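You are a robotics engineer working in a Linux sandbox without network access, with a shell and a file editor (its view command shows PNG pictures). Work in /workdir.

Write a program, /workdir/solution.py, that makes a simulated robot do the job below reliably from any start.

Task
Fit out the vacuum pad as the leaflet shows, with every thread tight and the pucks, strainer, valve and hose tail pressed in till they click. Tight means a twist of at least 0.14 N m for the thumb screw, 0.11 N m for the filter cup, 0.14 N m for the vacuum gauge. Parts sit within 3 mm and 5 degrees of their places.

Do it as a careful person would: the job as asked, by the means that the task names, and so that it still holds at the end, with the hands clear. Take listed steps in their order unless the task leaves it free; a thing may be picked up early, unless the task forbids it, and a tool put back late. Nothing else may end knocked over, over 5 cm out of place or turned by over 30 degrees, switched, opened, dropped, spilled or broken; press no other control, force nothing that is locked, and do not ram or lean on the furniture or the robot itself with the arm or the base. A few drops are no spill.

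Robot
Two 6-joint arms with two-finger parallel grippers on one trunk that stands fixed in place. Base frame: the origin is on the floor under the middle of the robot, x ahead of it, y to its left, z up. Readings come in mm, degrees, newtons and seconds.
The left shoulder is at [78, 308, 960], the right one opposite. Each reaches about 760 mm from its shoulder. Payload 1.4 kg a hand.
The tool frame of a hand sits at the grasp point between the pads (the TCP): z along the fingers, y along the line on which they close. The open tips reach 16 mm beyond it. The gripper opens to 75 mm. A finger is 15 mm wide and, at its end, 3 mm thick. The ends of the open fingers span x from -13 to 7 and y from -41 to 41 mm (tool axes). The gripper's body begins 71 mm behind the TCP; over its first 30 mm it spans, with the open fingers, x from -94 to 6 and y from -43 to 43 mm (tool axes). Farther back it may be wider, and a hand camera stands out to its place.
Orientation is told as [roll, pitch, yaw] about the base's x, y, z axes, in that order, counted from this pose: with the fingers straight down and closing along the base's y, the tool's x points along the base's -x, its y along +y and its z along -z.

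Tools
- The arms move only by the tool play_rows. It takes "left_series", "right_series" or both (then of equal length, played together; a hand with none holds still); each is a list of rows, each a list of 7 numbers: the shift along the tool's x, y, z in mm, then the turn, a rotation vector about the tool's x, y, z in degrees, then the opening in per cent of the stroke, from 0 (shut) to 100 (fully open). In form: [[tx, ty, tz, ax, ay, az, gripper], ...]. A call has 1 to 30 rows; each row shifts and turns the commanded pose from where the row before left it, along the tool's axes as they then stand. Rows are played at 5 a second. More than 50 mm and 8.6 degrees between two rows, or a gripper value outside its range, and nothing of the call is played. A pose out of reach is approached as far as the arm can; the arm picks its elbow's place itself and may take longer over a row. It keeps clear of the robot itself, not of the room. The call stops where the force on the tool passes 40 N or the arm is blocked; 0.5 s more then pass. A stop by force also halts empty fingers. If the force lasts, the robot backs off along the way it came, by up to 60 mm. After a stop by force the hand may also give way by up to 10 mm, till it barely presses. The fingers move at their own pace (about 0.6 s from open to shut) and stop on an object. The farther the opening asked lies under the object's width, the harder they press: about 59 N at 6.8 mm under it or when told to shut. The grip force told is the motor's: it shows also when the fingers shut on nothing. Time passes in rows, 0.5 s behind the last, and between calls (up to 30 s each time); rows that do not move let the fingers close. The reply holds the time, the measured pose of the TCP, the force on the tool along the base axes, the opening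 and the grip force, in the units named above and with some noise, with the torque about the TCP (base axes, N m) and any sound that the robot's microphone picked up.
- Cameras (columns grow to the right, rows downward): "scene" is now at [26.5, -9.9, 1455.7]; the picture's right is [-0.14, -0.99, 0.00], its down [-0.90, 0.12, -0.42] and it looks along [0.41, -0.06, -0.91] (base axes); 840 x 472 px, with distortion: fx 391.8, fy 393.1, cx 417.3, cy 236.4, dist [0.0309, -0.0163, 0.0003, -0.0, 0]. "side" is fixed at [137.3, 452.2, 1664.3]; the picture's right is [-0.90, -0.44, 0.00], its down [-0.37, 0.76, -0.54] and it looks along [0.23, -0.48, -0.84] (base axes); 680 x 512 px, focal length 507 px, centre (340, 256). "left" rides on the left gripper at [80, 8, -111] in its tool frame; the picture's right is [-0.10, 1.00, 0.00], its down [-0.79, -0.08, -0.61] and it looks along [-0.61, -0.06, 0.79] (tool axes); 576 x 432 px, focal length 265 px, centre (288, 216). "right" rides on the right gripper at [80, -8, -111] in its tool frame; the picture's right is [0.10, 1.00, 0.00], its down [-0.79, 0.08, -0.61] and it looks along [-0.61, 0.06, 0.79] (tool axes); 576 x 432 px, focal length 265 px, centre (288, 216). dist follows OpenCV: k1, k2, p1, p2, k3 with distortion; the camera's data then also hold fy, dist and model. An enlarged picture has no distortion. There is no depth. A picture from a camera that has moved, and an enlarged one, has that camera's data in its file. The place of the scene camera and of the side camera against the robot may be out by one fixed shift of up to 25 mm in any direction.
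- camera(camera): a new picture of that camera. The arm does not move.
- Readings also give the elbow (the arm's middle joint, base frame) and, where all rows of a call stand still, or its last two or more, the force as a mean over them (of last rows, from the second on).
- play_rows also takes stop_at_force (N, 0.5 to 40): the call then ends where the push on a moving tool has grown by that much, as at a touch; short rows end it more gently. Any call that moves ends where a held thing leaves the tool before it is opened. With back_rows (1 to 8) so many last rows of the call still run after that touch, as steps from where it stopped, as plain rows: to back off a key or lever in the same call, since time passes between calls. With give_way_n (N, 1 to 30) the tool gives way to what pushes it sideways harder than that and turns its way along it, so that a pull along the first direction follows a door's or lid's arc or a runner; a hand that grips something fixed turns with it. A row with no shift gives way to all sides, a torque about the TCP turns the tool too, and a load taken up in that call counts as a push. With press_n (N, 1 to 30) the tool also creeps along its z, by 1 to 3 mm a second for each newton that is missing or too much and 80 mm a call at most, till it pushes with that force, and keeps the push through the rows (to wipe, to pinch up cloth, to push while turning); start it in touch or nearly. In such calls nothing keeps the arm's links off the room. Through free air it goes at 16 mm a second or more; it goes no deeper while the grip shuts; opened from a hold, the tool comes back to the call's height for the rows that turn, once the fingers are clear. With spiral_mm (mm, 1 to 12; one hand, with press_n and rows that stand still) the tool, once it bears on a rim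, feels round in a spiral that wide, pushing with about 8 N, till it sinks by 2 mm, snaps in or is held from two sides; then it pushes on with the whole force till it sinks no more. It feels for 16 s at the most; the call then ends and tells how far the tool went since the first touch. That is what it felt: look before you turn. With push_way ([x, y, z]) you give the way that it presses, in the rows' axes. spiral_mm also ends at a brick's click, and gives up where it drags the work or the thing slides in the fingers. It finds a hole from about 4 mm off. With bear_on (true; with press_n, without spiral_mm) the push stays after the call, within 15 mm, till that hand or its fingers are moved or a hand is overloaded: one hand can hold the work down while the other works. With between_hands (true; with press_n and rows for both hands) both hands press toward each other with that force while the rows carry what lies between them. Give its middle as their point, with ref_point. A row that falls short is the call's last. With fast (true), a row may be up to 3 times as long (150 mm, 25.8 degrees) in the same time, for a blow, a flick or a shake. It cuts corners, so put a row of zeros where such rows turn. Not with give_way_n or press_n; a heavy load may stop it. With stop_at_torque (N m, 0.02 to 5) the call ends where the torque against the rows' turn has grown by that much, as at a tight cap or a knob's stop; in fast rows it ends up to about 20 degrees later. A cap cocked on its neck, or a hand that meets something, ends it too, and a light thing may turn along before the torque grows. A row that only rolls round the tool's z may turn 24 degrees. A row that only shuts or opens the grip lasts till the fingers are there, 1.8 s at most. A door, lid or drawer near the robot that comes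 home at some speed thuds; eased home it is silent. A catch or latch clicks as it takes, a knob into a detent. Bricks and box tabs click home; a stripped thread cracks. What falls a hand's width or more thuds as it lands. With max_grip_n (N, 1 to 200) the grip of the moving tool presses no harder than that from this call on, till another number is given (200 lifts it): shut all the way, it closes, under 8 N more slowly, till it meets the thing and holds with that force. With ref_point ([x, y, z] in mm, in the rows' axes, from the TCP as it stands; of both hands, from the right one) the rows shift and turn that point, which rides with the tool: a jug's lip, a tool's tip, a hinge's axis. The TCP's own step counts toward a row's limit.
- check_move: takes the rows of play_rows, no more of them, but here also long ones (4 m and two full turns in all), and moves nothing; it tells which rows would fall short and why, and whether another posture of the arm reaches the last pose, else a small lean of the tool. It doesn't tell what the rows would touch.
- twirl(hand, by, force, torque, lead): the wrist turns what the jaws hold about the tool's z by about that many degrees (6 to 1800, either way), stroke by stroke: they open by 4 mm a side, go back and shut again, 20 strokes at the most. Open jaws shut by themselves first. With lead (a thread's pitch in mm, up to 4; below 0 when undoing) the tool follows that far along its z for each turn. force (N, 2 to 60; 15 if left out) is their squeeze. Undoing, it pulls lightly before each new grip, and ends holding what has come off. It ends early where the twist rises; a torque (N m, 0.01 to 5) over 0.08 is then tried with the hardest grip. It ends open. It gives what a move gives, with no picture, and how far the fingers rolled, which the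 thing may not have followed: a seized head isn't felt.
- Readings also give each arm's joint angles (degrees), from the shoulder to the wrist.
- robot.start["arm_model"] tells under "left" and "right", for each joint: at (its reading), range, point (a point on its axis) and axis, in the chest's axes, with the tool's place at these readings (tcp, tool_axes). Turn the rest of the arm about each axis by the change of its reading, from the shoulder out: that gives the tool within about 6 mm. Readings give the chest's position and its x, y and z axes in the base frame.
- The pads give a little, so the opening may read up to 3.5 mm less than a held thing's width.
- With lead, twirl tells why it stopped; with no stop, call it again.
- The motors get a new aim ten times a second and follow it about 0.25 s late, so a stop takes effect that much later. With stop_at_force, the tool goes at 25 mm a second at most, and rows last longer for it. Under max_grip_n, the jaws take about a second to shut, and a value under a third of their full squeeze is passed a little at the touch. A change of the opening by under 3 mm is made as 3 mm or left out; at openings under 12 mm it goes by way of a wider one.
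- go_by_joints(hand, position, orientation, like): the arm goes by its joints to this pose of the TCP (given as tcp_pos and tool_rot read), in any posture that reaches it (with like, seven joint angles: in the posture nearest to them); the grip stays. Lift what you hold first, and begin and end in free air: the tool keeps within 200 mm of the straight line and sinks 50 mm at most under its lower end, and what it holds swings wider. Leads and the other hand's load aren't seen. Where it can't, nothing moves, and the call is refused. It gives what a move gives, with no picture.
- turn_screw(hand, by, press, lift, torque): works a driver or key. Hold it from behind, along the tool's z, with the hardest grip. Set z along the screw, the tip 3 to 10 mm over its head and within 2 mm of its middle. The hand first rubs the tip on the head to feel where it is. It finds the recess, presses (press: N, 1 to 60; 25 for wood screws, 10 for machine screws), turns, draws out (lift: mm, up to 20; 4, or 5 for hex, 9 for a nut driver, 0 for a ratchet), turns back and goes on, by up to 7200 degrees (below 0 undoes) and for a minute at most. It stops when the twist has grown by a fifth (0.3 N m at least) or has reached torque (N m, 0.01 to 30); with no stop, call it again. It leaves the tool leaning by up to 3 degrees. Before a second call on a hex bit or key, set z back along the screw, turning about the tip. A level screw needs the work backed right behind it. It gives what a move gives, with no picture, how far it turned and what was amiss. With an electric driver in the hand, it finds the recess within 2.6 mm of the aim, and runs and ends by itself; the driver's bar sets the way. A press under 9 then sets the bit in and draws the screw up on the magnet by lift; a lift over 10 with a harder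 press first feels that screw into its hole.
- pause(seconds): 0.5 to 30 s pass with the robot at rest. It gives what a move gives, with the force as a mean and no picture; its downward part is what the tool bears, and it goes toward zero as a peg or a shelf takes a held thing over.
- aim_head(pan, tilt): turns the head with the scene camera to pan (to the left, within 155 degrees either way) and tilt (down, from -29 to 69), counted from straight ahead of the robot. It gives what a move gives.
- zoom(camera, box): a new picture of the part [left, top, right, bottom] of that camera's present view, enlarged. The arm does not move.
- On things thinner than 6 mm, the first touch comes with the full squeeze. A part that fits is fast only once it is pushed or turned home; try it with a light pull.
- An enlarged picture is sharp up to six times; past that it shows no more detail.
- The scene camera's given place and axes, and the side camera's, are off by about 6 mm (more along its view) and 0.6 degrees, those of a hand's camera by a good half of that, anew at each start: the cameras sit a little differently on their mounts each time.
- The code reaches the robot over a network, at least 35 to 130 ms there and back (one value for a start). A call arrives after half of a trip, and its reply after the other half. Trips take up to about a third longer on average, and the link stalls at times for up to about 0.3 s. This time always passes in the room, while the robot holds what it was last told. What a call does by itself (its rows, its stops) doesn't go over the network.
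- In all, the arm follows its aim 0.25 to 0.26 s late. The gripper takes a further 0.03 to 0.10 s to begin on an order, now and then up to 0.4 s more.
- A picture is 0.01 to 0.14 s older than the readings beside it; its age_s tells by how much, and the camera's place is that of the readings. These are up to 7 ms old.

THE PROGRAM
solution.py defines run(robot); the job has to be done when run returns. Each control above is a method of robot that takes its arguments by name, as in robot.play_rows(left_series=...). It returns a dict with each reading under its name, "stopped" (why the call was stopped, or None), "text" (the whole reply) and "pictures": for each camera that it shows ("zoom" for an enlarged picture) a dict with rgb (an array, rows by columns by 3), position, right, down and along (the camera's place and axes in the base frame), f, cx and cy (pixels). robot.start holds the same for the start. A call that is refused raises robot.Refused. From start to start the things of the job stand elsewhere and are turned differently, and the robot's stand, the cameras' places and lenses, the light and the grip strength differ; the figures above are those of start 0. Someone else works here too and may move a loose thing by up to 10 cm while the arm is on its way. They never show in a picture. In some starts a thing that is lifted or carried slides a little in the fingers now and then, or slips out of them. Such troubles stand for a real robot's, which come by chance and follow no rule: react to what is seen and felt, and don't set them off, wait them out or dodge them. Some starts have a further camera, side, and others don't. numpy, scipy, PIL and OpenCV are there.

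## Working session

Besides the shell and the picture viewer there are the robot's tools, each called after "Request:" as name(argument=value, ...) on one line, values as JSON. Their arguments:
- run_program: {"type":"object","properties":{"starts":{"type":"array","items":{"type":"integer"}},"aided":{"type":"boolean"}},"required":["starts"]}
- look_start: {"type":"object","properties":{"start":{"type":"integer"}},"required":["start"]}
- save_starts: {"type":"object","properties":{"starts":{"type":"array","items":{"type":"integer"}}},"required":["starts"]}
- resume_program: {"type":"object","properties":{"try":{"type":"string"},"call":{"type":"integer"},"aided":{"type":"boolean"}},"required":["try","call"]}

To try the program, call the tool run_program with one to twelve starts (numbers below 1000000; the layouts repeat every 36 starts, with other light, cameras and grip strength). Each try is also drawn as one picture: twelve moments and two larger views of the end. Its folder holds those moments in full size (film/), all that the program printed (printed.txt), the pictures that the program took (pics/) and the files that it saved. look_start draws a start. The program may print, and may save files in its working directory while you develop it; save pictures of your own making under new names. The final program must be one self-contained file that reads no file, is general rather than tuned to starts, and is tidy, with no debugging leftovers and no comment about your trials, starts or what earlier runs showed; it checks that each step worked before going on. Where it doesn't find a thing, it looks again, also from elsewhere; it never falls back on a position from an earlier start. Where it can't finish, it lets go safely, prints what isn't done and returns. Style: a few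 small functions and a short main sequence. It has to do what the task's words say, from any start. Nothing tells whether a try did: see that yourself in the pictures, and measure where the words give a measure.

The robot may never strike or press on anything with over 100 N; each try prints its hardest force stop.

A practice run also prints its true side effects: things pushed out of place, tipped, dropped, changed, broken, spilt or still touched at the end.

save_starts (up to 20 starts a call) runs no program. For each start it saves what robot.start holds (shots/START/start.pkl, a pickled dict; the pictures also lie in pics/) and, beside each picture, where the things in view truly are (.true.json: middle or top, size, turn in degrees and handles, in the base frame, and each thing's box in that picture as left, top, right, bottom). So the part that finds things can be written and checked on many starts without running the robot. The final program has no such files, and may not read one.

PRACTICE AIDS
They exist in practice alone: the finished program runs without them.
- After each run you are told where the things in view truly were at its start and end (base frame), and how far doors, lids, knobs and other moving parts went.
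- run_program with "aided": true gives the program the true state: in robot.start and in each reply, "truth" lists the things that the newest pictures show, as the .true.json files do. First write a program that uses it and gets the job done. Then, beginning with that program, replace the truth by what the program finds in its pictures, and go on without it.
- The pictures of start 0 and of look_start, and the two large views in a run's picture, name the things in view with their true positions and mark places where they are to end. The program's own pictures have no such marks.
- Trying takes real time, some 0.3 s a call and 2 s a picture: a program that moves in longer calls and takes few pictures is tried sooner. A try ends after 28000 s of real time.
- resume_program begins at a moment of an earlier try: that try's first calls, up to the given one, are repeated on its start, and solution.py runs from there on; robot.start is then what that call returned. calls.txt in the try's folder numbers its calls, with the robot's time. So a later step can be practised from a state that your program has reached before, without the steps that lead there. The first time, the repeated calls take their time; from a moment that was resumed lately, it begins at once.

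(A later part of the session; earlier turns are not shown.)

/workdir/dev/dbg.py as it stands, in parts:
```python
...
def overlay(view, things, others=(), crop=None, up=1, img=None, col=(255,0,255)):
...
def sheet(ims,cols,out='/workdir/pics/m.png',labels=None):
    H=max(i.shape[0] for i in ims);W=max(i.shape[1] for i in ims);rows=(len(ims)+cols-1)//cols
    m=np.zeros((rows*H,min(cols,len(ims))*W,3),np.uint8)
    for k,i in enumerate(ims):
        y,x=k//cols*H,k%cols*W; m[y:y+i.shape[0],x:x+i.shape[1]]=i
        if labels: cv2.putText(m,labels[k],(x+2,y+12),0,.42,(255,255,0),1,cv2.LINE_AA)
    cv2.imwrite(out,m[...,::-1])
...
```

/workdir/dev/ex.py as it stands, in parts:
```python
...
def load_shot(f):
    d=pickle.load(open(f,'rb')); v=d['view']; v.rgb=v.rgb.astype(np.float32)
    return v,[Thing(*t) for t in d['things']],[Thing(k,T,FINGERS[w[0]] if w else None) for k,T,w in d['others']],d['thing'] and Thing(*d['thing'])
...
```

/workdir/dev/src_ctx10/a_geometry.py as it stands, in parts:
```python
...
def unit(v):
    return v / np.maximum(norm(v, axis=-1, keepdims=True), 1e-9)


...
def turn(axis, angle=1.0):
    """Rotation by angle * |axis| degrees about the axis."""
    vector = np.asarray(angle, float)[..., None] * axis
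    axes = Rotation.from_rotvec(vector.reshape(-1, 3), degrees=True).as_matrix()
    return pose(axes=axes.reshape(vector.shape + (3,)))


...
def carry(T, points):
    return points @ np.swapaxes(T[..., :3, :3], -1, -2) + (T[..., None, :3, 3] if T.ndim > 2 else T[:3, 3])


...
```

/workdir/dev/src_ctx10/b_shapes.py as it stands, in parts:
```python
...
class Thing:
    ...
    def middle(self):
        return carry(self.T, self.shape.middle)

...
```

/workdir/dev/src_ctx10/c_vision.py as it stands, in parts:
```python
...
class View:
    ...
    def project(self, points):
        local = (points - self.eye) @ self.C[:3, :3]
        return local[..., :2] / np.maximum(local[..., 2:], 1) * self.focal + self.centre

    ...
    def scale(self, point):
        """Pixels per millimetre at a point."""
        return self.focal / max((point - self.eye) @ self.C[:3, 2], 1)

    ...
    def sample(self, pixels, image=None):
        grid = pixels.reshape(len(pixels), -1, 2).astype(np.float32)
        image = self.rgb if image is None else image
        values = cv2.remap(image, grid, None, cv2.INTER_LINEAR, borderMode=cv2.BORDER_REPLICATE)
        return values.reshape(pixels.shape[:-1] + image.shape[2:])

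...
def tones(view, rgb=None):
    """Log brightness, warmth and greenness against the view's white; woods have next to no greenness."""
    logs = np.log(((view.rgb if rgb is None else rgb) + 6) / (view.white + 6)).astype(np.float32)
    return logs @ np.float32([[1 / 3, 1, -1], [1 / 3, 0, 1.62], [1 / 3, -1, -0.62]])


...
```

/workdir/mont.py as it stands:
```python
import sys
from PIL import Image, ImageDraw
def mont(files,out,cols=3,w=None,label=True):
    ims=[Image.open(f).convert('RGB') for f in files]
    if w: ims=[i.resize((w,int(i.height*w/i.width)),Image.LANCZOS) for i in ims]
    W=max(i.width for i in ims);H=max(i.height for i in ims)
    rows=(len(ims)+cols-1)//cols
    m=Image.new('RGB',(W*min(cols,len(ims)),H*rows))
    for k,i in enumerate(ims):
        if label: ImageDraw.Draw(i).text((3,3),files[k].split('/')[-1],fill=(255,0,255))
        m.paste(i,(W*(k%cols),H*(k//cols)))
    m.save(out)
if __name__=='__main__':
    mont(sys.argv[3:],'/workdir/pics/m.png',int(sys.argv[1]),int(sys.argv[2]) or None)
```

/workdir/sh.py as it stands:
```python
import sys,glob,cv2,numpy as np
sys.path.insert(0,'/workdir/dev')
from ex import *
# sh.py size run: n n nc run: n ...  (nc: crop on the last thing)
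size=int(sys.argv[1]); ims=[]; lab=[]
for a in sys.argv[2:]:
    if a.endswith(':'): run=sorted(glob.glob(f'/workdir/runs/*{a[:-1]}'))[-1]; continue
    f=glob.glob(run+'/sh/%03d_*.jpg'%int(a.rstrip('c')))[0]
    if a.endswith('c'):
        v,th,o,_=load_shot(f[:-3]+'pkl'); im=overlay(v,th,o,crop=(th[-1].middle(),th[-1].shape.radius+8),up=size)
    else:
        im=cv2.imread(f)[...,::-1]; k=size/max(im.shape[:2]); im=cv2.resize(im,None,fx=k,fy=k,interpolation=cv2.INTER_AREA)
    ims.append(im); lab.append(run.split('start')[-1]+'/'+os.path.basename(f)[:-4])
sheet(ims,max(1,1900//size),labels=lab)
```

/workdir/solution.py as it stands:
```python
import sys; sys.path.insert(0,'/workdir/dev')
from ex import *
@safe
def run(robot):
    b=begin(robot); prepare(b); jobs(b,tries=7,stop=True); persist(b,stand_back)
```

View /workdir/pics/m.png

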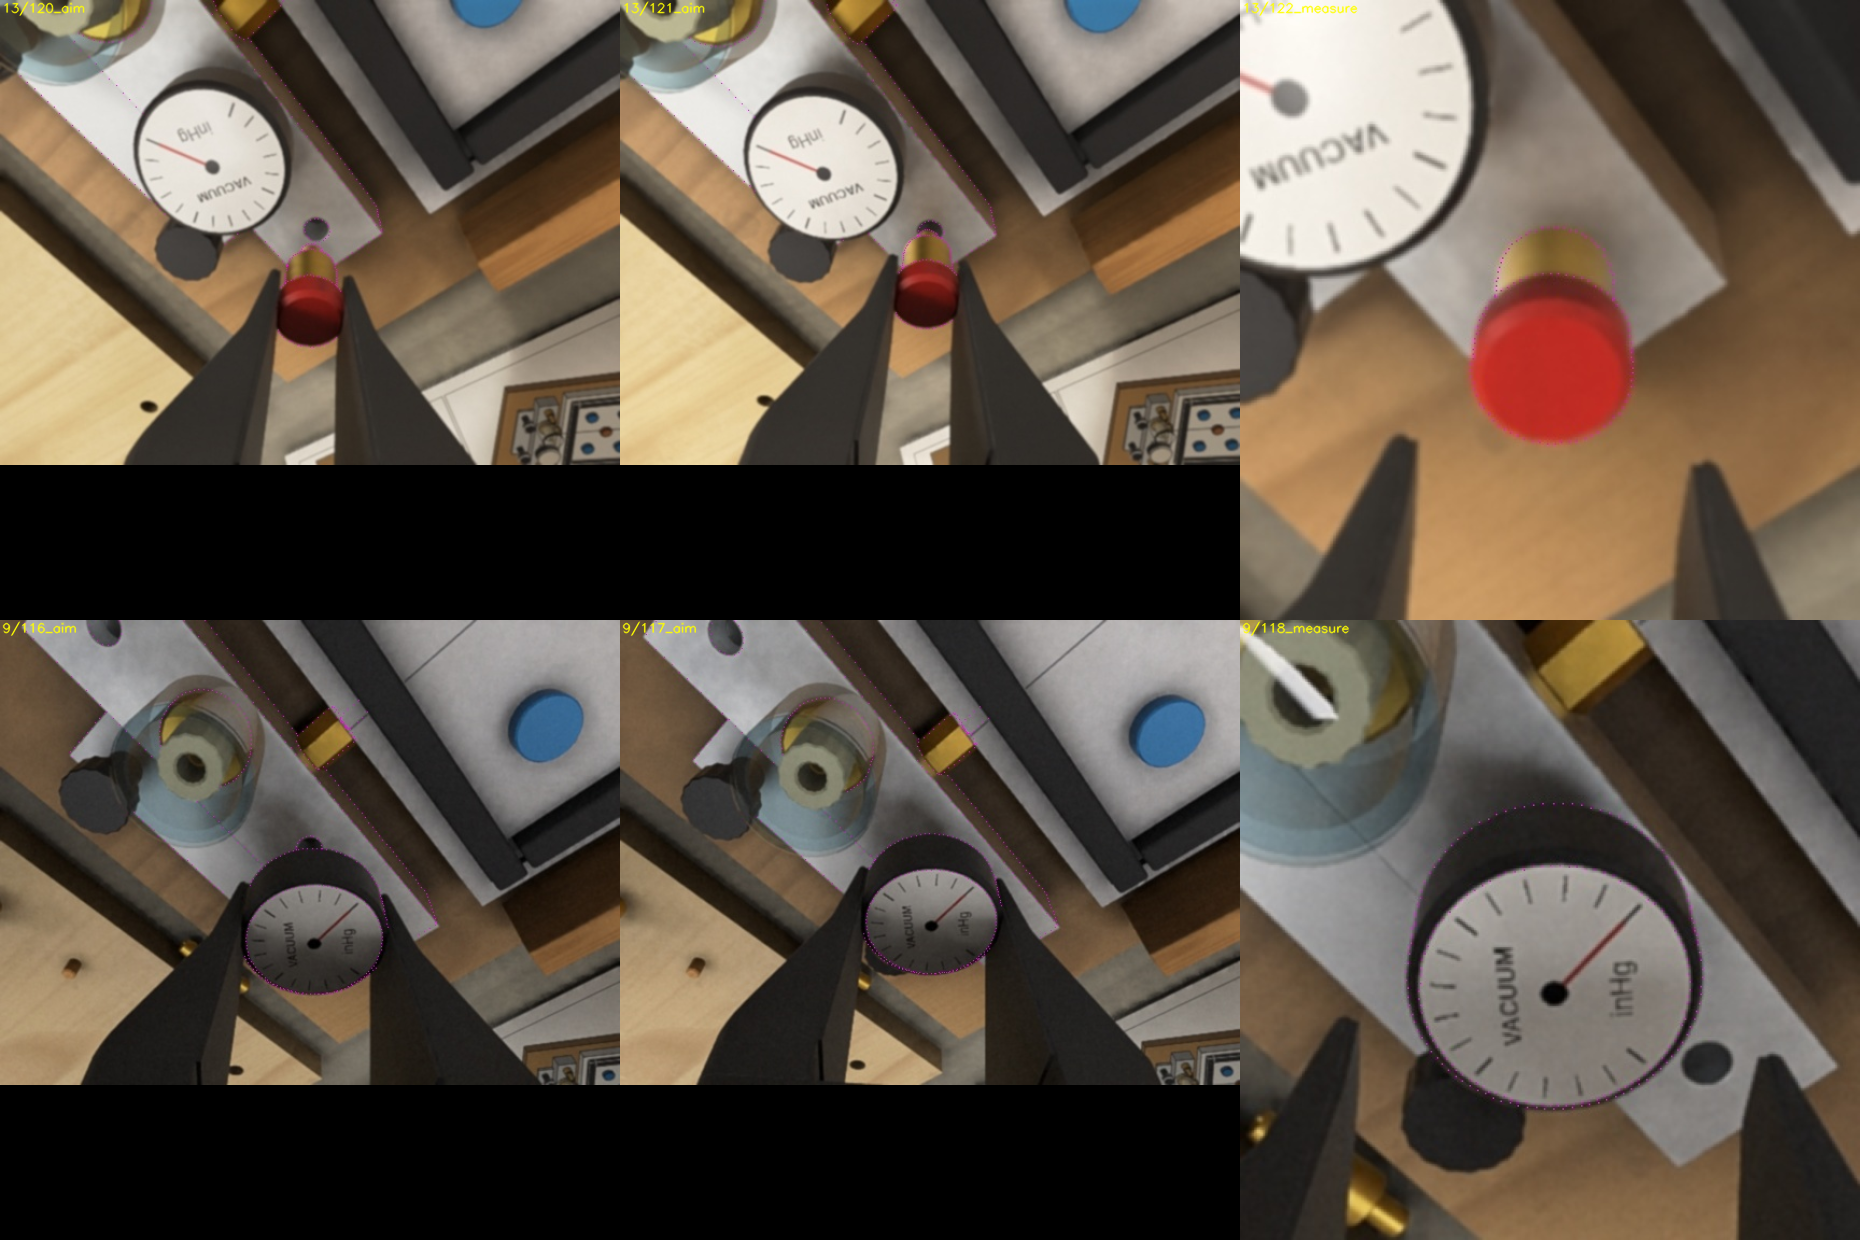

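```bash
cd /workdir; python3 mont.py 3 630 runs/047_start13/pics/{1700,1714,1716,1725,1728}_zoom.png runs/047_start13/film/11_2431s.png
```

```text
(no output)
```

View /workdir/pics/m.png

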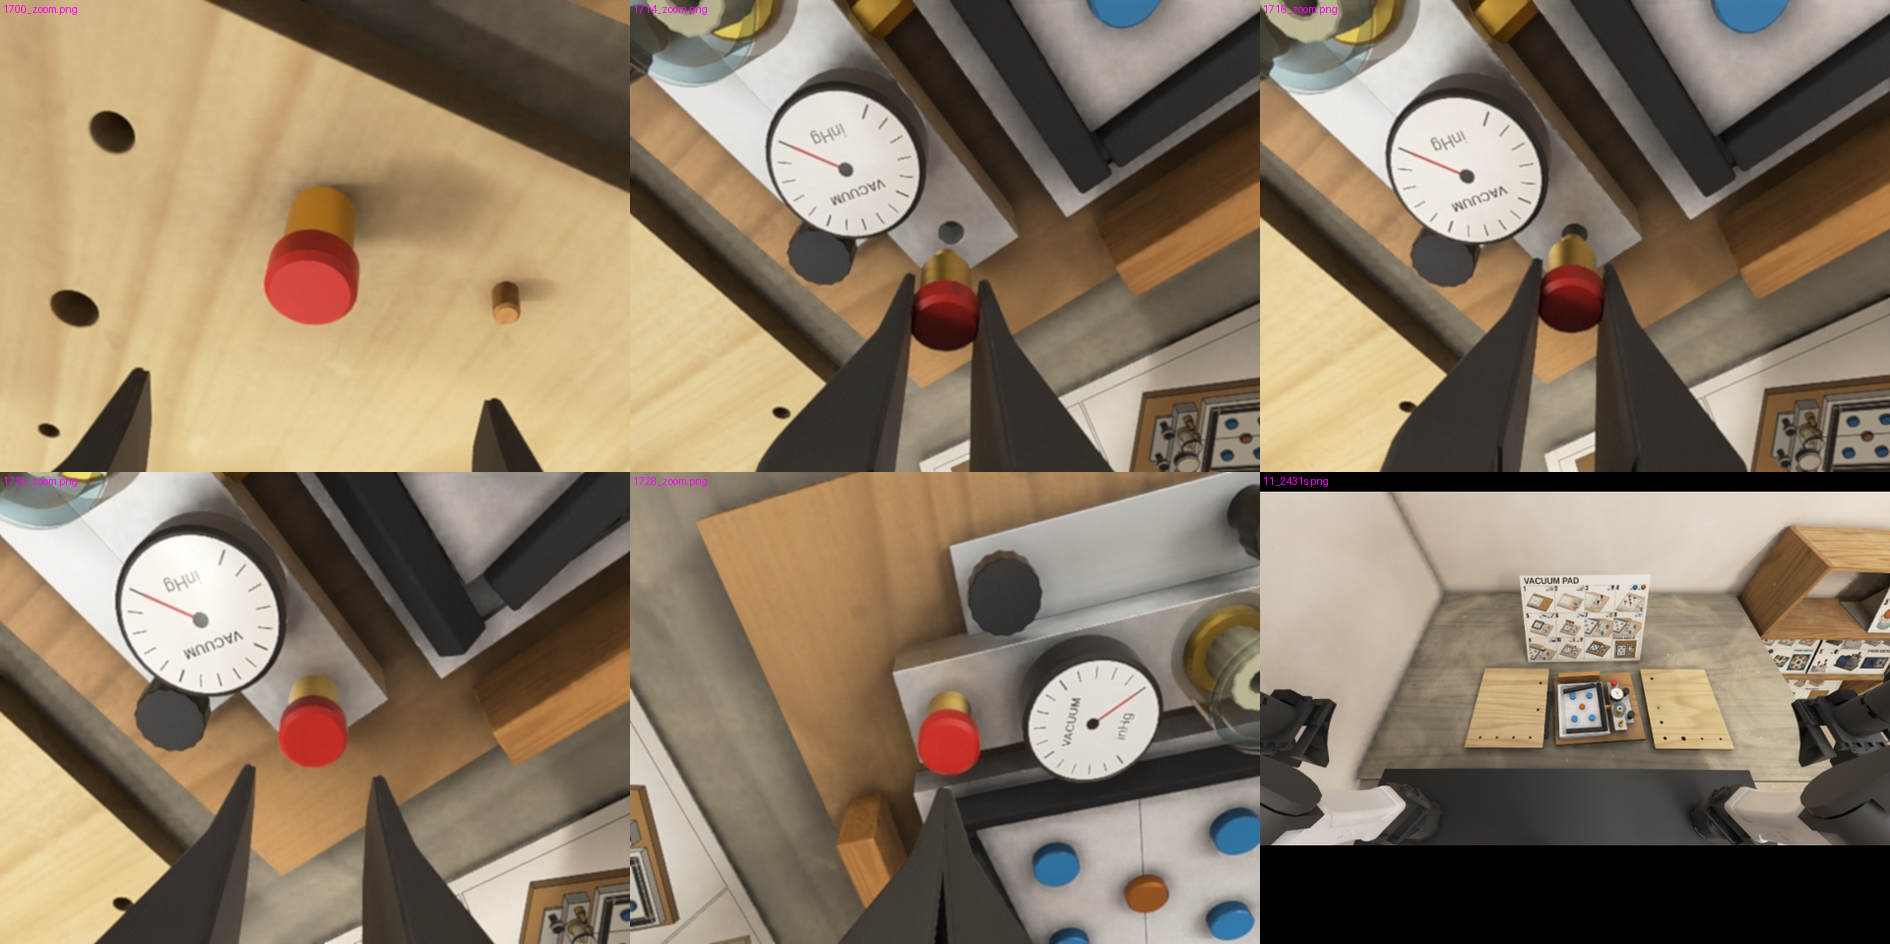

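```bash
cd /workdir; cat > dev/probe.py <<'EOF'
import numpy as np
def run(robot):
    print(robot.start['text'][:900])
    r=robot.camera(camera='scene')
    t=r['truth']; t=t['things'] if isinstance(t,dict) else t
    for x in t:
        if 'strip' in x['name'] or 'pad' in x['name']: print(x['name'],x['centre'],x['yaw'],x['tilt'])
EOF
cp dev/probe.py solution.py
```

```text
(no output)
```

Request:
resume_program(try="047_start13", call=1651, aided=true)

```text
start 13: the program ran to its end; ended at 2434 s after 1 calls; force stops 4, the hardest at 54 N; side effects: vp seal1 is still touched; vp valve is still touched; picture: runs/048_start13/film.png
truly, at the start (base frame, mm): vacuum pad middle [406.0, -88.0, 758.0], turned -85.0 degrees; long seal strip middle [507.0, 323.0, 746.0], turned 162.0 degrees; long seal strip middle [410.0, 236.0, 764.0], turned -90.0 degrees; short seal strip middle [294.0, 192.0, 764.0], turned 163.0 degrees; short seal strip middle [410.0, 148.0, 764.0], turned -90.0 degrees; wooden fence middle [410.0, 100.0, 770.0], turned 0.0 degrees; manifold block middle [420.0, -492.0, 778.0], turned -22.0 degrees; filter cartridge middle [385.0, -337.0, 770.0], turned 129.0 degrees; thumb screw middle [270.0, -400.0, 767.0], turned -90.0 degrees; thumb screw middle [291.0, -545.0, 748.0], turned -114.0 degrees; bronze strainer middle [270.0, -345.0, 758.0], turned -90.0 degrees; support puck middle [319.0, 357.0, 748.0], turned 2.0 degrees; support puck middle [365.0, 349.0, 748.0], turned 126.0 degrees; support puck middle [227.0, 248.0, 748.0], turned 62.0 degrees; support puck middle [270.0, 115.0, 757.0], turned -90.0 degrees; filter cup middle [368.0, -268.0, 778.0], turned -5.0 degrees
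truly, at the end (base frame, mm): vacuum pad middle [299.0, -68.0, 768.0], turned -55.0 degrees; long seal strip middle [295.0, -88.0, 788.0], turned -55.0 degrees; long seal strip middle [226.0, 10.0, 792.0], turned -55.0 degrees; short seal strip middle [198.0, -81.0, 787.0], turned -145.0 degrees; short seal strip middle [321.0, 4.0, 793.0], turned -145.0 degrees; wooden fence middle [353.0, 28.0, 787.0], turned -55.0 degrees; manifold block middle [323.0, -128.0, 787.0], turned -55.0 degrees; filter cartridge middle [299.0, -145.0, 807.0], turned -167.0 degrees; thumb screw middle [376.0, -134.0, 781.0], turned -74.0 degrees; thumb screw middle [311.0, -180.0, 778.0], turned -111.0 degrees; bronze strainer middle [260.0, -38.0, 788.0], turned 124.0 degrees; support puck middle [276.0, 6.0, 790.0], turned 67.0 degrees; support puck middle [307.0, -38.0, 788.0], turned 132.0 degrees; support puck middle [223.0, 246.0, 747.0], turned -81.0 degrees; support puck middle [214.0, -38.0, 787.0], turned 80.0 degrees; filter cup middle [299.0, -145.0, 809.0], turned 78.0 degrees
time: 2434.2
left_tcp_pos: [148.1, 479.3, 1001.1]
left_tool_rot: [0.2, 0.3, -0.2]
left_ft_force: [-0.5, -1.2, 0.9]
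left_ft_torque: [0.0, 0.02, -0.02]
left_grip_width: 49.6
left_grasp_force: 0.0
left_joint angles: [-53.3, -10.7, 0.0, 109.5, 81.2, 90.4, -53.5]
left_elbow: [43.1, 276.8, 1218.9]
right_tcp_pos: [434.3, -142.6, 814.9]
right_tool_rot: [1.4, 0.9, -38.8]
right_ft_force: [-0.5, -0.3, -0.1]
right_ft_torque: [0.01, 0.03, 0.0]
right_grip_width: 18.6
right_grasp_force: 50.7
right_joint angles: [17.0, 41.7, 0.0, 86.1, 51.5, 88.5, 55.8]
right_elbow: [247.0, -242.9, 1156.9]
right joints allow a turn about the tool's z of: [60.0, -180.0]
chest position: [0.2, -0.1, 960.0]
chest axes: [[1.0, 0.0, 0.0], [0.0, 1.0, 0.0], [0.0, 0.0, 1.0]]
head pan, tilt: [0.1, 56.0]
stops so far: 4, the hardest at 54 N
vacuum pad [299.0, -68.0, 768.0] -55.0 3
long seal strip [295.0, -88.0, 788.0] -55.0 177
long seal strip [226.0, 10.0, 792.0] -55.0 3
short seal strip [198.0, -81.0, 787.0] -145.0 3
short seal strip [321.0, 4.0, 793.0] -145.0 3
```

```bash
cd /workdir; cat dev/ed.py; cat dev/t6.py; ls dev; grep -c stroke runs/047_start*/log.txt; grep -h -E "stroke" runs/047_start13/log.txt | cut -c1-120 | tail -42
```

```text
import sys
def sub(f,a,b,n=1):
    p='/workdir/src/'+[x for x in __import__('os').listdir('/workdir/src') if x.startswith(f)][0]; s=open(p).read()
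    assert s.count(a)==n,(f,s.count(a),a[:70]); open(p,'w').write(s.replace(a,b))
def between(f,a,z,b):
    p='/workdir/src/'+[x for x in __import__('os').listdir('/workdir/src') if x.startswith(f)][0]; s=open(p).read()
    assert s.count(a)==1,(f,s.count(a),a[:70]); i=s.index(a); j=s.index(z,i+len(a)) if z else len(s); open(p,'w').write(s[:i]+b+s[j:])
from ex import *
import glob
ims=[]
for n in [105,109,110,111,112,115,117,120,122]:
    f=glob.glob(f'/workdir/runs/047_start13/sh/{n}_*.pkl')[0]
    v,th,ot,_=load_shot(f)
    im=np.clip(v.rgb,0,255).astype(np.uint8).copy(); cv2.putText(im,f[-16:-4],(5,20),0,0.7,(255,255,0),2); ims.append(cv2.resize(im,(560,420)))
cv2.imwrite('/workdir/pics/m.png',np.vstack([np.hstack(ims[k:k+3]) for k in (0,3,6)])[...,::-1])
__pycache__
a1.py
a2.py
cal.pkl
cal2.pkl
cal_1.0.pkl
cal_1.0.pkl2
cal_2.2.pkl
cal_2.2.pkl2
ck
conv.py
cu.py
dbg.py
dims.py
ed.py
ex.py
ex_old.py
fg.py
final.py
fp.py
hr.py
kin.py
lf.py
lib.py
p1.py
p2.py
p3.py
p4.py
p_a.py
p_b.py
p_c.py
probe.py
q1.py
q2.py
q3.py
q4.py
src_ctx10
src_ctx2
src_ctx4
src_ctx5
src_ctx6
src_ctx7
src_ctx8
src_ctx9
sv0.pkl
sv1.pkl
sv10.pkl
sv11.pkl
sv2.pkl
sv3.pkl
sv4.pkl
sv5.pkl
sv6.pkl
sv7.pkl
sv8.pkl
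sv9.pkl
t1.py
t10.py
t2.py
t3.py
t4.py
t5.py
t6.py
t7.py
t8.py
t9.py
truth.txt
u1.py
u2.py
u3.py
u4.py
u5.py
u6.py
u7.py
u8.py
u9.py
v1.py
v2.py
v3.py
v4.py
vis.py
w1.py
w2.py
w3.py
w4.py
w5.py
x1.py
x2.py
y1.py
y2.py
z1.py
z2.py
z3.py
z4.py
z5.py
z6.py
runs/047_start13/log.txt:56
runs/047_start23/log.txt:50
runs/047_start6/log.txt:42
runs/047_start9/log.txt:42
  stroke 476.9 20.3 [   2.3    0.4    0.6   -0.3   -0.1 -160.4] 0.08 0
  stroke 485.2 20.3 [   2.     0.3    0.5   -0.5   -0.1 -160.4] 0.04 0
  stroke 493.6 20.5 [   2.     0.4    1.5   -0.3   -0.2 -160.1] 0.05 0
  stroke 501.9 20.5 [   2.7    0.6    1.1   -0.7   -0.3 -160.2] 0.02 0
  stroke 510.3 20.5 [   2.3    0.4    0.7   -0.5    0.1 -160.1] 0.04 0
  stroke 518.5 21.1 [   1.6    0.5    1.4   -0.1    0.1 -160.2] 0.04 0
  stroke 526.7 20.5 [   1.9    0.3    0.6   -0.5    0.  -160.4] 0.03 0
  stroke 534.9 20.3 [   1.7    0.3    0.6   -0.4    0.1 -160. ] 0.02 0
  stroke 543.0 20.3 [   2.6    0.4    1.6   -0.4   -0.2 -160.2] 0.08 0
  stroke 551.2 20.3 [   2.     0.5    0.9   -0.3    0.1 -160.3] 0.03 0
  stroke 559.4 20.5 [   1.8    0.2    1.2   -1.6    0.4 -162.6] 0.36 1
  stroke 567.1 20.3 [ 0.3 -0.5  1.  -0.3  0.1 46.8] 0.32 2
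strokes right 200 1
  stroke 2011.0 34.8 [   1.8    0.8    1.5   -0.7   -0.3 -159.7] 0.05 0
  stroke 2019.7 34.6 [   1.6    0.5    2.    -0.5   -0.5 -160.3] 0.08 0
  stroke 2028.2 35.1 [   1.6    0.6    2.1   -0.6   -0.4 -160. ] 0.01 0
  stroke 2036.9 34.8 [   2.1    0.8    1.    -0.8   -0.1 -159.8] 0.04 0
  stroke 2045.5 35.0 [   1.5    0.5    1.5   -0.6   -0.3 -160.3] 0.06 0
  stroke 2054.1 35.3 [  -0.7   -0.1    2.7   -1.1    0.2 -162.9] 0.46 1
  stroke 2062.7 35.0 [-1.2 -1.9  1.8 -0.4  0.2 46.3] 0.4 2
strokes right 200 1
  stroke 2131.4 40.9 [   1.5   -0.3    0.6   -0.4   -0.1 -159.9] 0.03 0
  stroke 2140.1 40.9 [   0.9   -0.5    1.1    0.     0.1 -160.1] 0.02 0
  stroke 2148.8 41.0 [   0.6   -0.6    1.6    0.    -0.2 -159.9] 0.04 0
  stroke 2157.2 41.0 [   0.7   -0.4    1.7    0.     0.1 -159.9] 0.09 0
  stroke 2165.7 40.9 [   0.8   -0.4    1.6    0.2   -0.2 -160.3] 0.04 0
  stroke 2174.3 41.0 [  -2.1   -1.2    2.6    0.3    0.7 -162.4] 0.45 1
  stroke 2182.7 37.8 [-6.3 -8.7  1.7  1.3 -1.6 47.6] 0.19 0
  stroke 2190.1 0.0 [ 16.  -22.1   5.1   6.6  -3.6 125.8] -0.03 1
  stroke 2197.7 36.7 [-7.4 -8.7  0.4  1.2 -1.8 47.1] 0.18 0
  stroke 2205.4 0.0 [ 12.7 -25.2   3.    6.1  -3.6 115.1] 0.01 1
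  stroke 2213.5 38.2 [-6.3 -7.7  0.3  1.  -1.4 47.3] 0.19 0
  stroke 2221.1 0.0 [ 17.3 -20.    3.9   7.2  -3.  130.2] 0.03 1
  stroke 2229.3 14.8 [-13.6 -16.2   0.4   1.7  -4.4  48.7] 0.0 0
  stroke 2237.4 0.0 [ 13.9 -22.4   3.4   6.1  -3.6 120.5] 0.0 1
  stroke 2245.1 36.5 [-7.7 -8.3  0.7  0.8 -1.7 47.5] 0.17 0
  stroke 2251.9 41.0 [   0.1    0.6    1.4   -0.1   -0.2 -162.3] 0.46 1
  stroke 2260.6 37.6 [-6.4 -7.5 -0.2  0.7 -1.4 47.5] 0.21 0
  stroke 2266.9 12.7 [ -1.6 -21.7   0.4   3.5  -3.8  86.5] 0.01 1
  stroke 2274.8 37.6 [-6.2 -7.4  1.8  1.1 -1.5 47.4] 0.18 0
  stroke 2282.3 13.5 [ 25.4  -0.3   6.1   9.1   0.6 175.4] 0.06 1
  stroke 2290.5 40.5 [-3.3 -3.4  0.9  0.1 -0.9 45.8] 0.45 2
```

```bash
cd /workdir; grep -n -B4 -A3 -E "anchor (left|right) \[ *-?[0-9]{2,3}\.|anchor.* -?[0-9]{2,3}\.[0-9]" runs/047_start*/log.txt | cut -c1-170 | head -50; grep -h " held " runs/047_start*/log.txt | awk '{print}' | python3 -c "
import sys,re,numpy as np
r=np.array([[float(x) for x in re.findall(r'-?\d+\.\d*',l)] for l in sys.stdin])
print(len(r)); print(r[np.linalg.norm(r[:,4:],axis=1)>3])"
```

```text
runs/047_start13/log.txt-299-   #40 inspect
runs/047_start13/log.txt-300- seen puck 0.71 9.8 [-0.8 -0.6  0.2] 0.0
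runs/047_start13/log.txt-301-awkward None 8.53 [89.7]
runs/047_start13/log.txt-302-shove puck left 8.53 [ 0. 80.  0.] tilt 17.62
runs/047_start13/log.txt:303:anchor left [ -37.7 -128.1  110.5    6.5  -15.3  171.4]
runs/047_start13/log.txt-304-  settle [ 1.1 -0.6  0.2]
runs/047_start13/log.txt-305-  gone 7.0 [-0.7  6.7  0.9] [0.9, -0.7, -1.0]
runs/047_start13/log.txt-306-  gone 17.0 [ 0.6 14.2  1.3] [1.1, -1.8, 0.7]
--
runs/047_start13/log.txt-318-   #42 inspect
runs/047_start13/log.txt-319- seen puck 0.79 7.59 [-1.2 -1.3 -0. ] 50.97
runs/047_start13/log.txt-320-awkward None 18.05 [93.1]
runs/047_start13/log.txt-321-shove puck left 18.05 [ 41.4 154.5   0. ] tilt 9.69
runs/047_start13/log.txt:322:anchor left [ -87.2  -14.5   34.9    6.3   18.9 -128. ]
runs/047_start13/log.txt-323-  settle [  56.9   49.2 -117.7]
runs/047_start13/log.txt-324-  settle [  53.8   49.8 -117.4]
runs/047_start13/log.txt-325-  gone 7.0 [-64.6 -53.2 153.7] [0.2, 0.8, 1.0]
runs/047_start13/log.txt-326-TROUBLE the puck had to be shoved 847.0
runs/047_start13/log.txt:327:anchor left [ -2.4   3.8 -48.5  -1.3  -1.    0.4]
runs/047_start13/log.txt-328-   #43 survey
runs/047_start13/log.txt-329- rest/free 0.77 0.8 49.92 [ 0.1 -2.2 -3.7]
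runs/047_start13/log.txt-330-   #44 inspect
--
runs/047_start13/log.txt-356-   #46 inspect
runs/047_start13/log.txt-357- seen puck 0.82 9.42 [-1.  -1.2 -0. ] 50.97
runs/047_start13/log.txt-358-awkward None 17.8 [91.8]
runs/047_start13/log.txt-359-shove puck left 17.8 [ 41.4 154.5   0. ] tilt 20.6
runs/047_start13/log.txt:360:anchor left [-98.1 -24.3 100.1 -10.  -18.4 -42.9]
runs/047_start13/log.txt-361-  settle [ 0.6 -0.3  0.3]
runs/047_start13/log.txt-362-  gone 7.0 [0.5 6.8 0. ] [-0.8, -0.4, -0.6]
runs/047_start13/log.txt-363-  gone 17.0 [ 3.1 14.9  1. ] [0.3, -2.1, 0.8]
--
runs/047_start13/log.txt-382- rest/free 0.82 0.85 46.12 [0.  1.6 1.8]
runs/047_start13/log.txt-383-   #48 inspect
runs/047_start13/log.txt-384- seen puck 0.82 9.96 [-1.  -1.3  0.1] 51.0
runs/047_start13/log.txt-385-take puck left 7.91 6.19 tilt 31.0 20.0 36.0
runs/047_start13/log.txt:386:anchor left [-104.8   68.3   90.5   12.3   -2.1  -75.2]
runs/047_start13/log.txt-387-   #49 hover
runs/047_start13/log.txt-388- seen puck 0.83 8.48 [0.6 0.6 0.1] 50.67
runs/047_start13/log.txt-389-  settle [ 0.6 -0.1  0.1]
--
runs/047_start9/log.txt-121- rest/free 0.72 0.75 75.9 [-0.2  0.5  0.7]
runs/047_start9/log.txt-122-   #15 inspect
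runs/047_start9/log.txt-123- seen screw 0.72 6.72 [-1.8 -0.9  0.1] 77.93
runs/047_start9/log.txt-124-take screw right 10.95 4.71 tilt 37.93 22.0 38.0
runs/047_start9/log.txt:125:anchor right [-88.7  68.  138.3  -0.8  -5.7  75.6]
runs/047_start9/log.txt-126-   #16 hover
runs/047_start9/log.txt-127- seen screw 0.73 6.58 [ 0.4 -3.4  0.1] 77.95
runs/047_start9/log.txt-128-  settle [-0.4 -1.2  1.3]
--Traceback (most recent call last):
  File "<string>", line 3, in <module>
    r=np.array([[float(x) for x in re.findall(r'-?\d+\.\d*',l)] for l in sys.stdin])
ValueError: setting an array element with a sequence. The requested array has an inhomogeneous shape after 1 dimensions. The detected shape was (267,) + inhomogeneous part.
```

```bash
cd /workdir; python3 sh.py 470 047_start9: 132 133 134 135 141 142 143 144; ls runs/047_start9/sh | grep pkl | tail -32 | tr '\n' ' '; awk '/===== 19/,0' runs/047_start9/log.txt | grep -E "held|#|TROUBLE|arrive|take|grip" | cut -c1-120 | head -40
```

```text
117_aim.pkl 118_measure.pkl 119_measure.pkl 120_measure.pkl 121_inspect.pkl 123_inspect.pkl 125_inspect.pkl 126_hover.pkl 127_inspect.pkl 128_hover.pkl 129_aim.pkl 130_aim.pkl 131_measure.pkl 132_inspect.pkl 133_hover.pkl 134_aim.pkl 135_aim.pkl 136_aim.pkl 137_aim.pkl 138_aim.pkl 139_aim.pkl 140_aim.pkl 141_aim.pkl 142_aim.pkl 144_inspect.pkl 145_hover.pkl 147_inspect.pkl 148_hover.pkl 149_hover.pkl 150_aim.pkl 151_aim.pkl 152_measure.pkl    #132 inspect
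take valve right 2.46 1.93 tilt 0.05 20.0 36.0
   #133 hover
 grip 18.4 [ 0.1  0.7 -0.6  0.   0.1 -0.1]
 held 0.49 [  4.6  -7.    2.9 -26.1 -20.1   0. ]
arrive valve 5.43 tilt 33.06
 held 0.64 [-0.1  0.1 -0.1  0.   0.  -0. ]
   #134 aim
 held 0.65 [-0.1 -0.  -0.2  0.   0.   0. ]
   #135 aim
 held 0.67 [-0.   0.  -0.1  0.   0.  -0. ]
   #136 aim
arrive valve 4.49 tilt 32.77
 held 0.69 [-0.4  0.4 -0.1 -0.  -0.   0. ]
   #137 aim
 held 0.68 [ 0.  -0.1 -0.1  0.   0.   0. ]
   #138 aim
 held 0.7 [-0.   0.1 -0.1 -0.  -0.  -0. ]
   #139 aim
arrive valve 4.49 tilt 32.59
 held 0.64 [ 0.7 -0.1 -0.1  0.   0.   0. ]
   #140 aim
 held 0.69 [-0.8  0.1  0.  -0.  -0.  -0. ]
   #141 aim
 held 0.68 [-0.  0.  0. -0. -0. -0.]
   #142 aim
TROUBLE the valve does not find its hole 2523.6
   #143 survey
   #144 inspect
take valve right 13.45 6.22 tilt 43.82 20.0 36.0
   #145 hover
 grip 0 [-4.4  1.7 -2.6 -0.1 -0.4 -0.1]
TROUBLE the fingers missed the valve 2576.6
   #146 survey
   #147 inspect
take valve right 12.52 5.29 tilt 44.17 20.0 36.0
   #148 hover
take valve right 12.38 5.14 tilt 44.12 20.0 36.0
   #149 hover
 grip 18.4 [ 1.   0.2 -0.4 -0.1 -0.1  0. ]
```

View /workdir/pics/m.png

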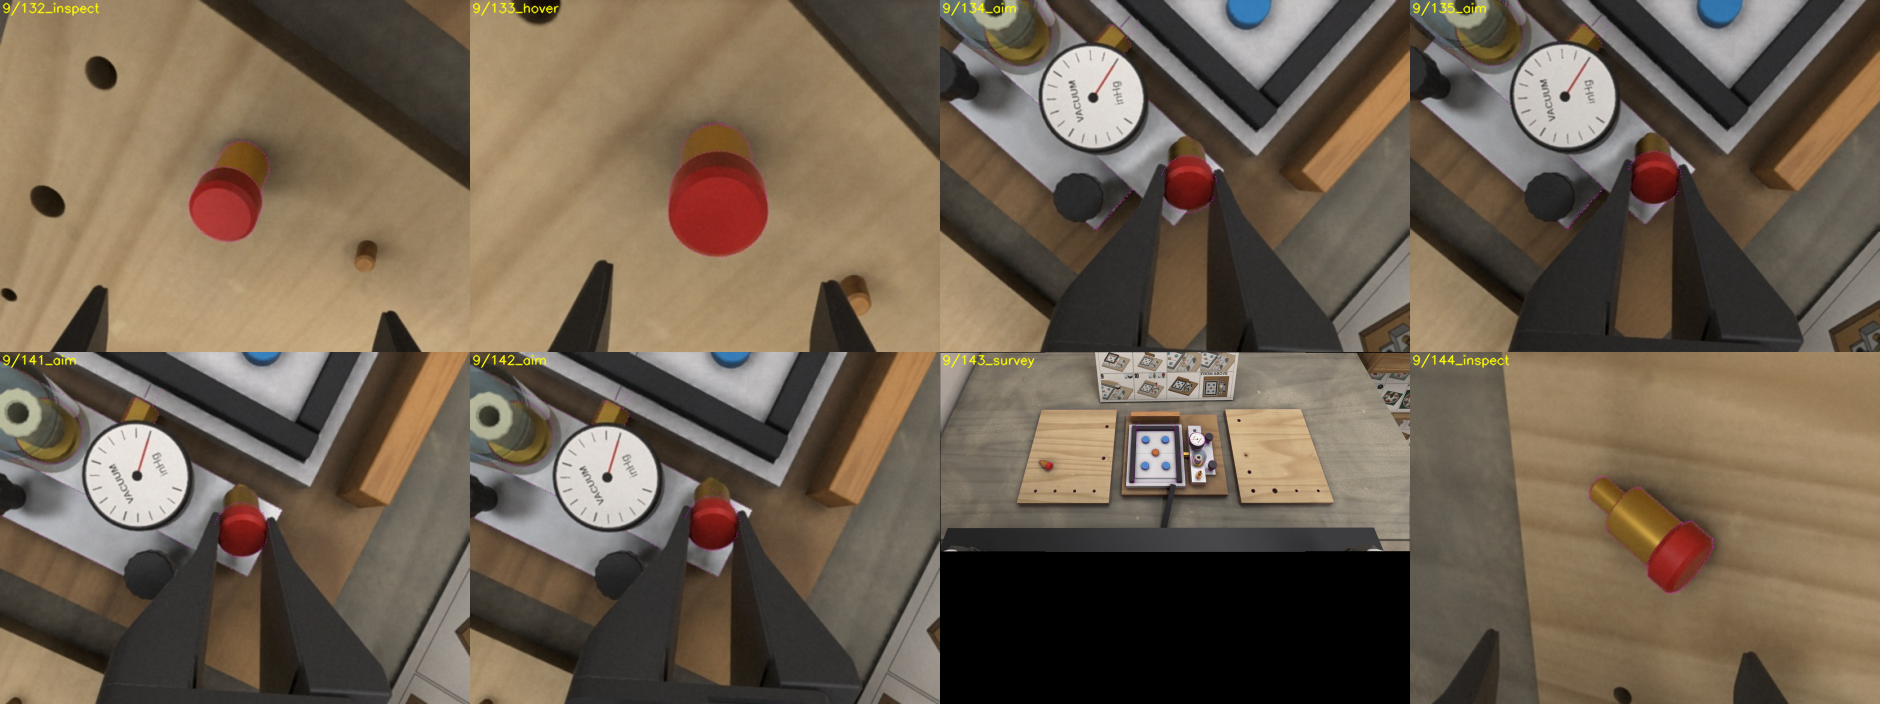

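```bash
cd /workdir/dev; cat > t6.py <<'EOF'
from ex import *
import glob
np.set_printoptions(precision=2)
ims=[]
for f in sorted(glob.glob('/workdir/runs/047_start*/sh/*_aim.pkl')):
    v,th,ot,_=load_shot(f); t=th[-1]
    if t.kind not in('valve','hose tail'): continue
    if '_start9' in f and 134<=int(f.split('/')[-1][:3])<=142 and int(f.split('/')[-1][:3]) not in (134,141): continue
    c=v.project(t.middle()); s=v.scale(t.middle())
    im=overlay(v,[t],ot,crop=(t.middle(),30),up=300); ims.append(im)
    # tones along the axis on the side facing the eye
    e=carry(inv(t.T),v.eye); d=unit(e*[1,1,0])
    pts=carry(t.T,np.array([turn(Z,a)[:3,:3]@d*7.4+z*Z for z in (2,5,8) for a in (-70,-35,0,35,70)]))
    tn=tones(v,v.sample(v.project(pts)))
    print(f[-26:],t.kind,tn.reshape(3,5,3).mean(0).round(2).tolist())
sheet(ims,6)
EOF
OMP_NUM_THREADS=1 python3 t6.py
```

```text
047_start13/sh/115_aim.pkl hose tail [[-0.8600000143051147, 0.4399999976158142, -0.029999999329447746], [-0.8700000047683716, 0.9800000190734863, 0.10999999940395355], [-0.800000011920929, 1.0800000429153442, 0.2199999988079071], [-0.7200000286102295, 0.8999999761581421, 0.17000000178813934], [-0.7400000095367432, 0.4699999988079071, 0.009999999776482582]]
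047_start13/sh/116_aim.pkl hose tail [[-0.7699999809265137, 0.4699999988079071, -0.019999999552965164], [-0.5, 0.8199999928474426, 0.14000000059604645], [-0.5799999833106995, 1.0, 0.23000000417232513], [-0.6499999761581421, 0.8299999833106995, 0.1599999964237213], [-0.6299999952316284, 0.4300000071525574, 0.009999999776482582]]
047_start13/sh/120_aim.pkl valve [[-0.9700000286102295, 0.8299999833106995, 0.019999999552965164], [-0.7900000214576721, 0.9100000262260437, 0.1599999964237213], [-0.9900000095367432, 1.0299999713897705, 0.2199999988079071], [-0.6399999856948853, 0.8100000023841858, 0.1899999976158142], [-1.0199999809265137, 0.8600000143051147, 0.05999999865889549]]
047_start13/sh/121_aim.pkl valve [[-0.800000011920929, 0.6200000047683716, 0.019999999552965164], [-0.800000011920929, 0.9100000262260437, 0.1599999964237213], [-1.059999942779541, 1.0199999809265137, 0.20999999344348907], [-0.5799999833106995, 0.8199999928474426, 0.18000000715255737], [-0.27000001072883606, 0.5, 0.07000000029802322]]
047_start23/sh/105_aim.pkl hose tail [[-1.3300000429153442, 0.5899999737739563, 0.019999999552965164], [-0.5699999928474426, 0.6299999952316284, 0.05000000074505806], [-0.4000000059604645, 0.6700000166893005, 0.10999999940395355], [-0.6800000071525574, 0.5299999713897705, 0.05999999865889549], [-1.399999976158142, 0.10999999940395355, -0.029999999329447746]]
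047_start23/sh/106_aim.pkl hose tail [[-1.350000023841858, 0.38999998569488525, -0.019999999552965164], [-0.2800000011920929, 0.49000000953674316, 0.05999999865889549], [-0.33000001311302185, 0.6600000262260437, 0.12999999523162842], [-0.47999998927116394, 0.5799999833106995, 0.10000000149011612], [-1.440000057220459, 0.18000000715255737, -0.019999999552965164]]
047_start23/sh/110_aim.pkl valve [[-1.0499999523162842, 0.5, -0.03999999910593033], [-0.7599999904632568, 0.75, 0.10000000149011612], [-0.9599999785423279, 0.9700000286102295, 0.18000000715255737], [-1.059999942779541, 0.8500000238418579, 0.18000000715255737], [-0.8999999761581421, 0.7300000190734863, 0.07999999821186066]]
047_start23/sh/111_aim.pkl valve [[-0.7599999904632568, 0.28999999165534973, -0.009999999776482582], [-0.7699999809265137, 0.7599999904632568, 0.11999999731779099], [-0.9300000071525574, 0.9700000286102295, 0.1899999976158142], [-0.9100000262260437, 0.8500000238418579, 0.17000000178813934], [-0.5099999904632568, 0.6100000143051147, 0.10000000149011612]]
/047_start6/sh/121_aim.pkl hose tail [[-1.1699999570846558, 0.2800000011920929, -0.0], [-0.47999998927116394, 0.10000000149011612, 0.009999999776482582], [-0.6000000238418579, 0.17000000178813934, 0.009999999776482582], [-0.9100000262260437, 0.25999999046325684, -0.009999999776482582], [-0.38999998569488525, 0.17000000178813934, 0.03999999910593033]]
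/047_start6/sh/122_aim.pkl hose tail [[-1.2100000381469727, 0.3199999928474426, 0.0], [-0.8799999952316284, 0.1599999964237213, -0.009999999776482582], [-1.0399999618530273, 0.20000000298023224, 0.03999999910593033], [-0.8100000023841858, 0.1899999976158142, 0.019999999552965164], [-0.6399999856948853, 0.25, 0.05999999865889549]]
/047_start6/sh/126_aim.pkl valve [[-0.8299999833106995, 0.6800000071525574, -0.029999999329447746], [-0.7300000190734863, 0.8399999737739563, 0.12999999523162842], [-1.0199999809265137, 1.0800000429153442, 0.23999999463558197], [-0.7900000214576721, 0.8999999761581421, 0.25], [-0.7099999785423279, 0.7900000214576721, 0.12999999523162842]]
/047_start6/sh/127_aim.pkl valve [[-0.6700000166893005, 0.4099999964237213, -0.0], [-0.6499999761581421, 0.7900000214576721, 0.15000000596046448], [-0.949999988079071, 1.0499999523162842, 0.23999999463558197], [-0.6700000166893005, 0.8799999952316284, 0.23999999463558197], [-0.3700000047683716, 0.6800000071525574, 0.15000000596046448]]
/047_start9/sh/129_aim.pkl hose tail [[-1.3700000047683716, 0.05000000074505806, -0.03999999910593033], [-1.2799999713897705, 0.029999999329447746, 0.009999999776482582], [-1.25, 0.03999999910593033, -0.019999999552965164], [-0.33000001311302185, 0.07999999821186066, -0.0], [-0.8199999928474426, 0.20999999344348907, -0.009999999776482582]]
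/047_start9/sh/130_aim.pkl hose tail [[-1.2799999713897705, 0.03999999910593033, -0.019999999552965164], [-1.2300000190734863, 0.029999999329447746, 0.0], [-1.2300000190734863, 0.03999999910593033, 0.0], [-0.4099999964237213, 0.10000000149011612, 0.009999999776482582], [-0.8100000023841858, 0.27000001072883606, 0.009999999776482582]]
/047_start9/sh/134_aim.pkl valve [[-1.2200000286102295, 1.3300000429153442, -1.159999966621399], [-1.340000033378601, 1.159999966621399, -1.0499999523162842], [-2.299999952316284, 1.6100000143051147, -1.409999966621399], [-1.8600000143051147, 1.3799999952316284, -1.1799999475479126], [-1.809999942779541, 1.3700000047683716, -1.2200000286102295]]
/047_start9/sh/141_aim.pkl valve [[-1.2200000286102295, 1.2599999904632568, -1.090000033378601], [-1.6100000143051147, 1.2400000095367432, -1.1299999952316284], [-1.8899999856948853, 1.2200000286102295, -1.0399999618530273], [-1.8200000524520874, 1.440000057220459, -1.2000000476837158], [-1.7999999523162842, 1.5299999713897705, -1.2300000190734863]]
/047_start9/sh/150_aim.pkl valve [[-0.9100000262260437, 0.8100000023841858, -0.800000011920929], [-1.2400000095367432, 0.7699999809265137, -0.7699999809265137], [-1.8200000524520874, 1.309999942779541, -1.1299999952316284], [-1.1799999475479126, 0.8999999761581421, -0.8799999952316284], [-0.7900000214576721, 0.7099999785423279, -0.7099999785423279]]
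/047_start9/sh/151_aim.pkl valve [[-0.8899999856948853, 0.8299999833106995, -0.800000011920929], [-1.2300000190734863, 0.8399999737739563, -0.800000011920929], [-1.6399999856948853, 1.1299999952316284, -0.9399999976158142], [-1.149999976158142, 0.9300000071525574, -0.8299999833106995], [-0.7699999809265137, 0.7099999785423279, -0.699999988079071]]
```

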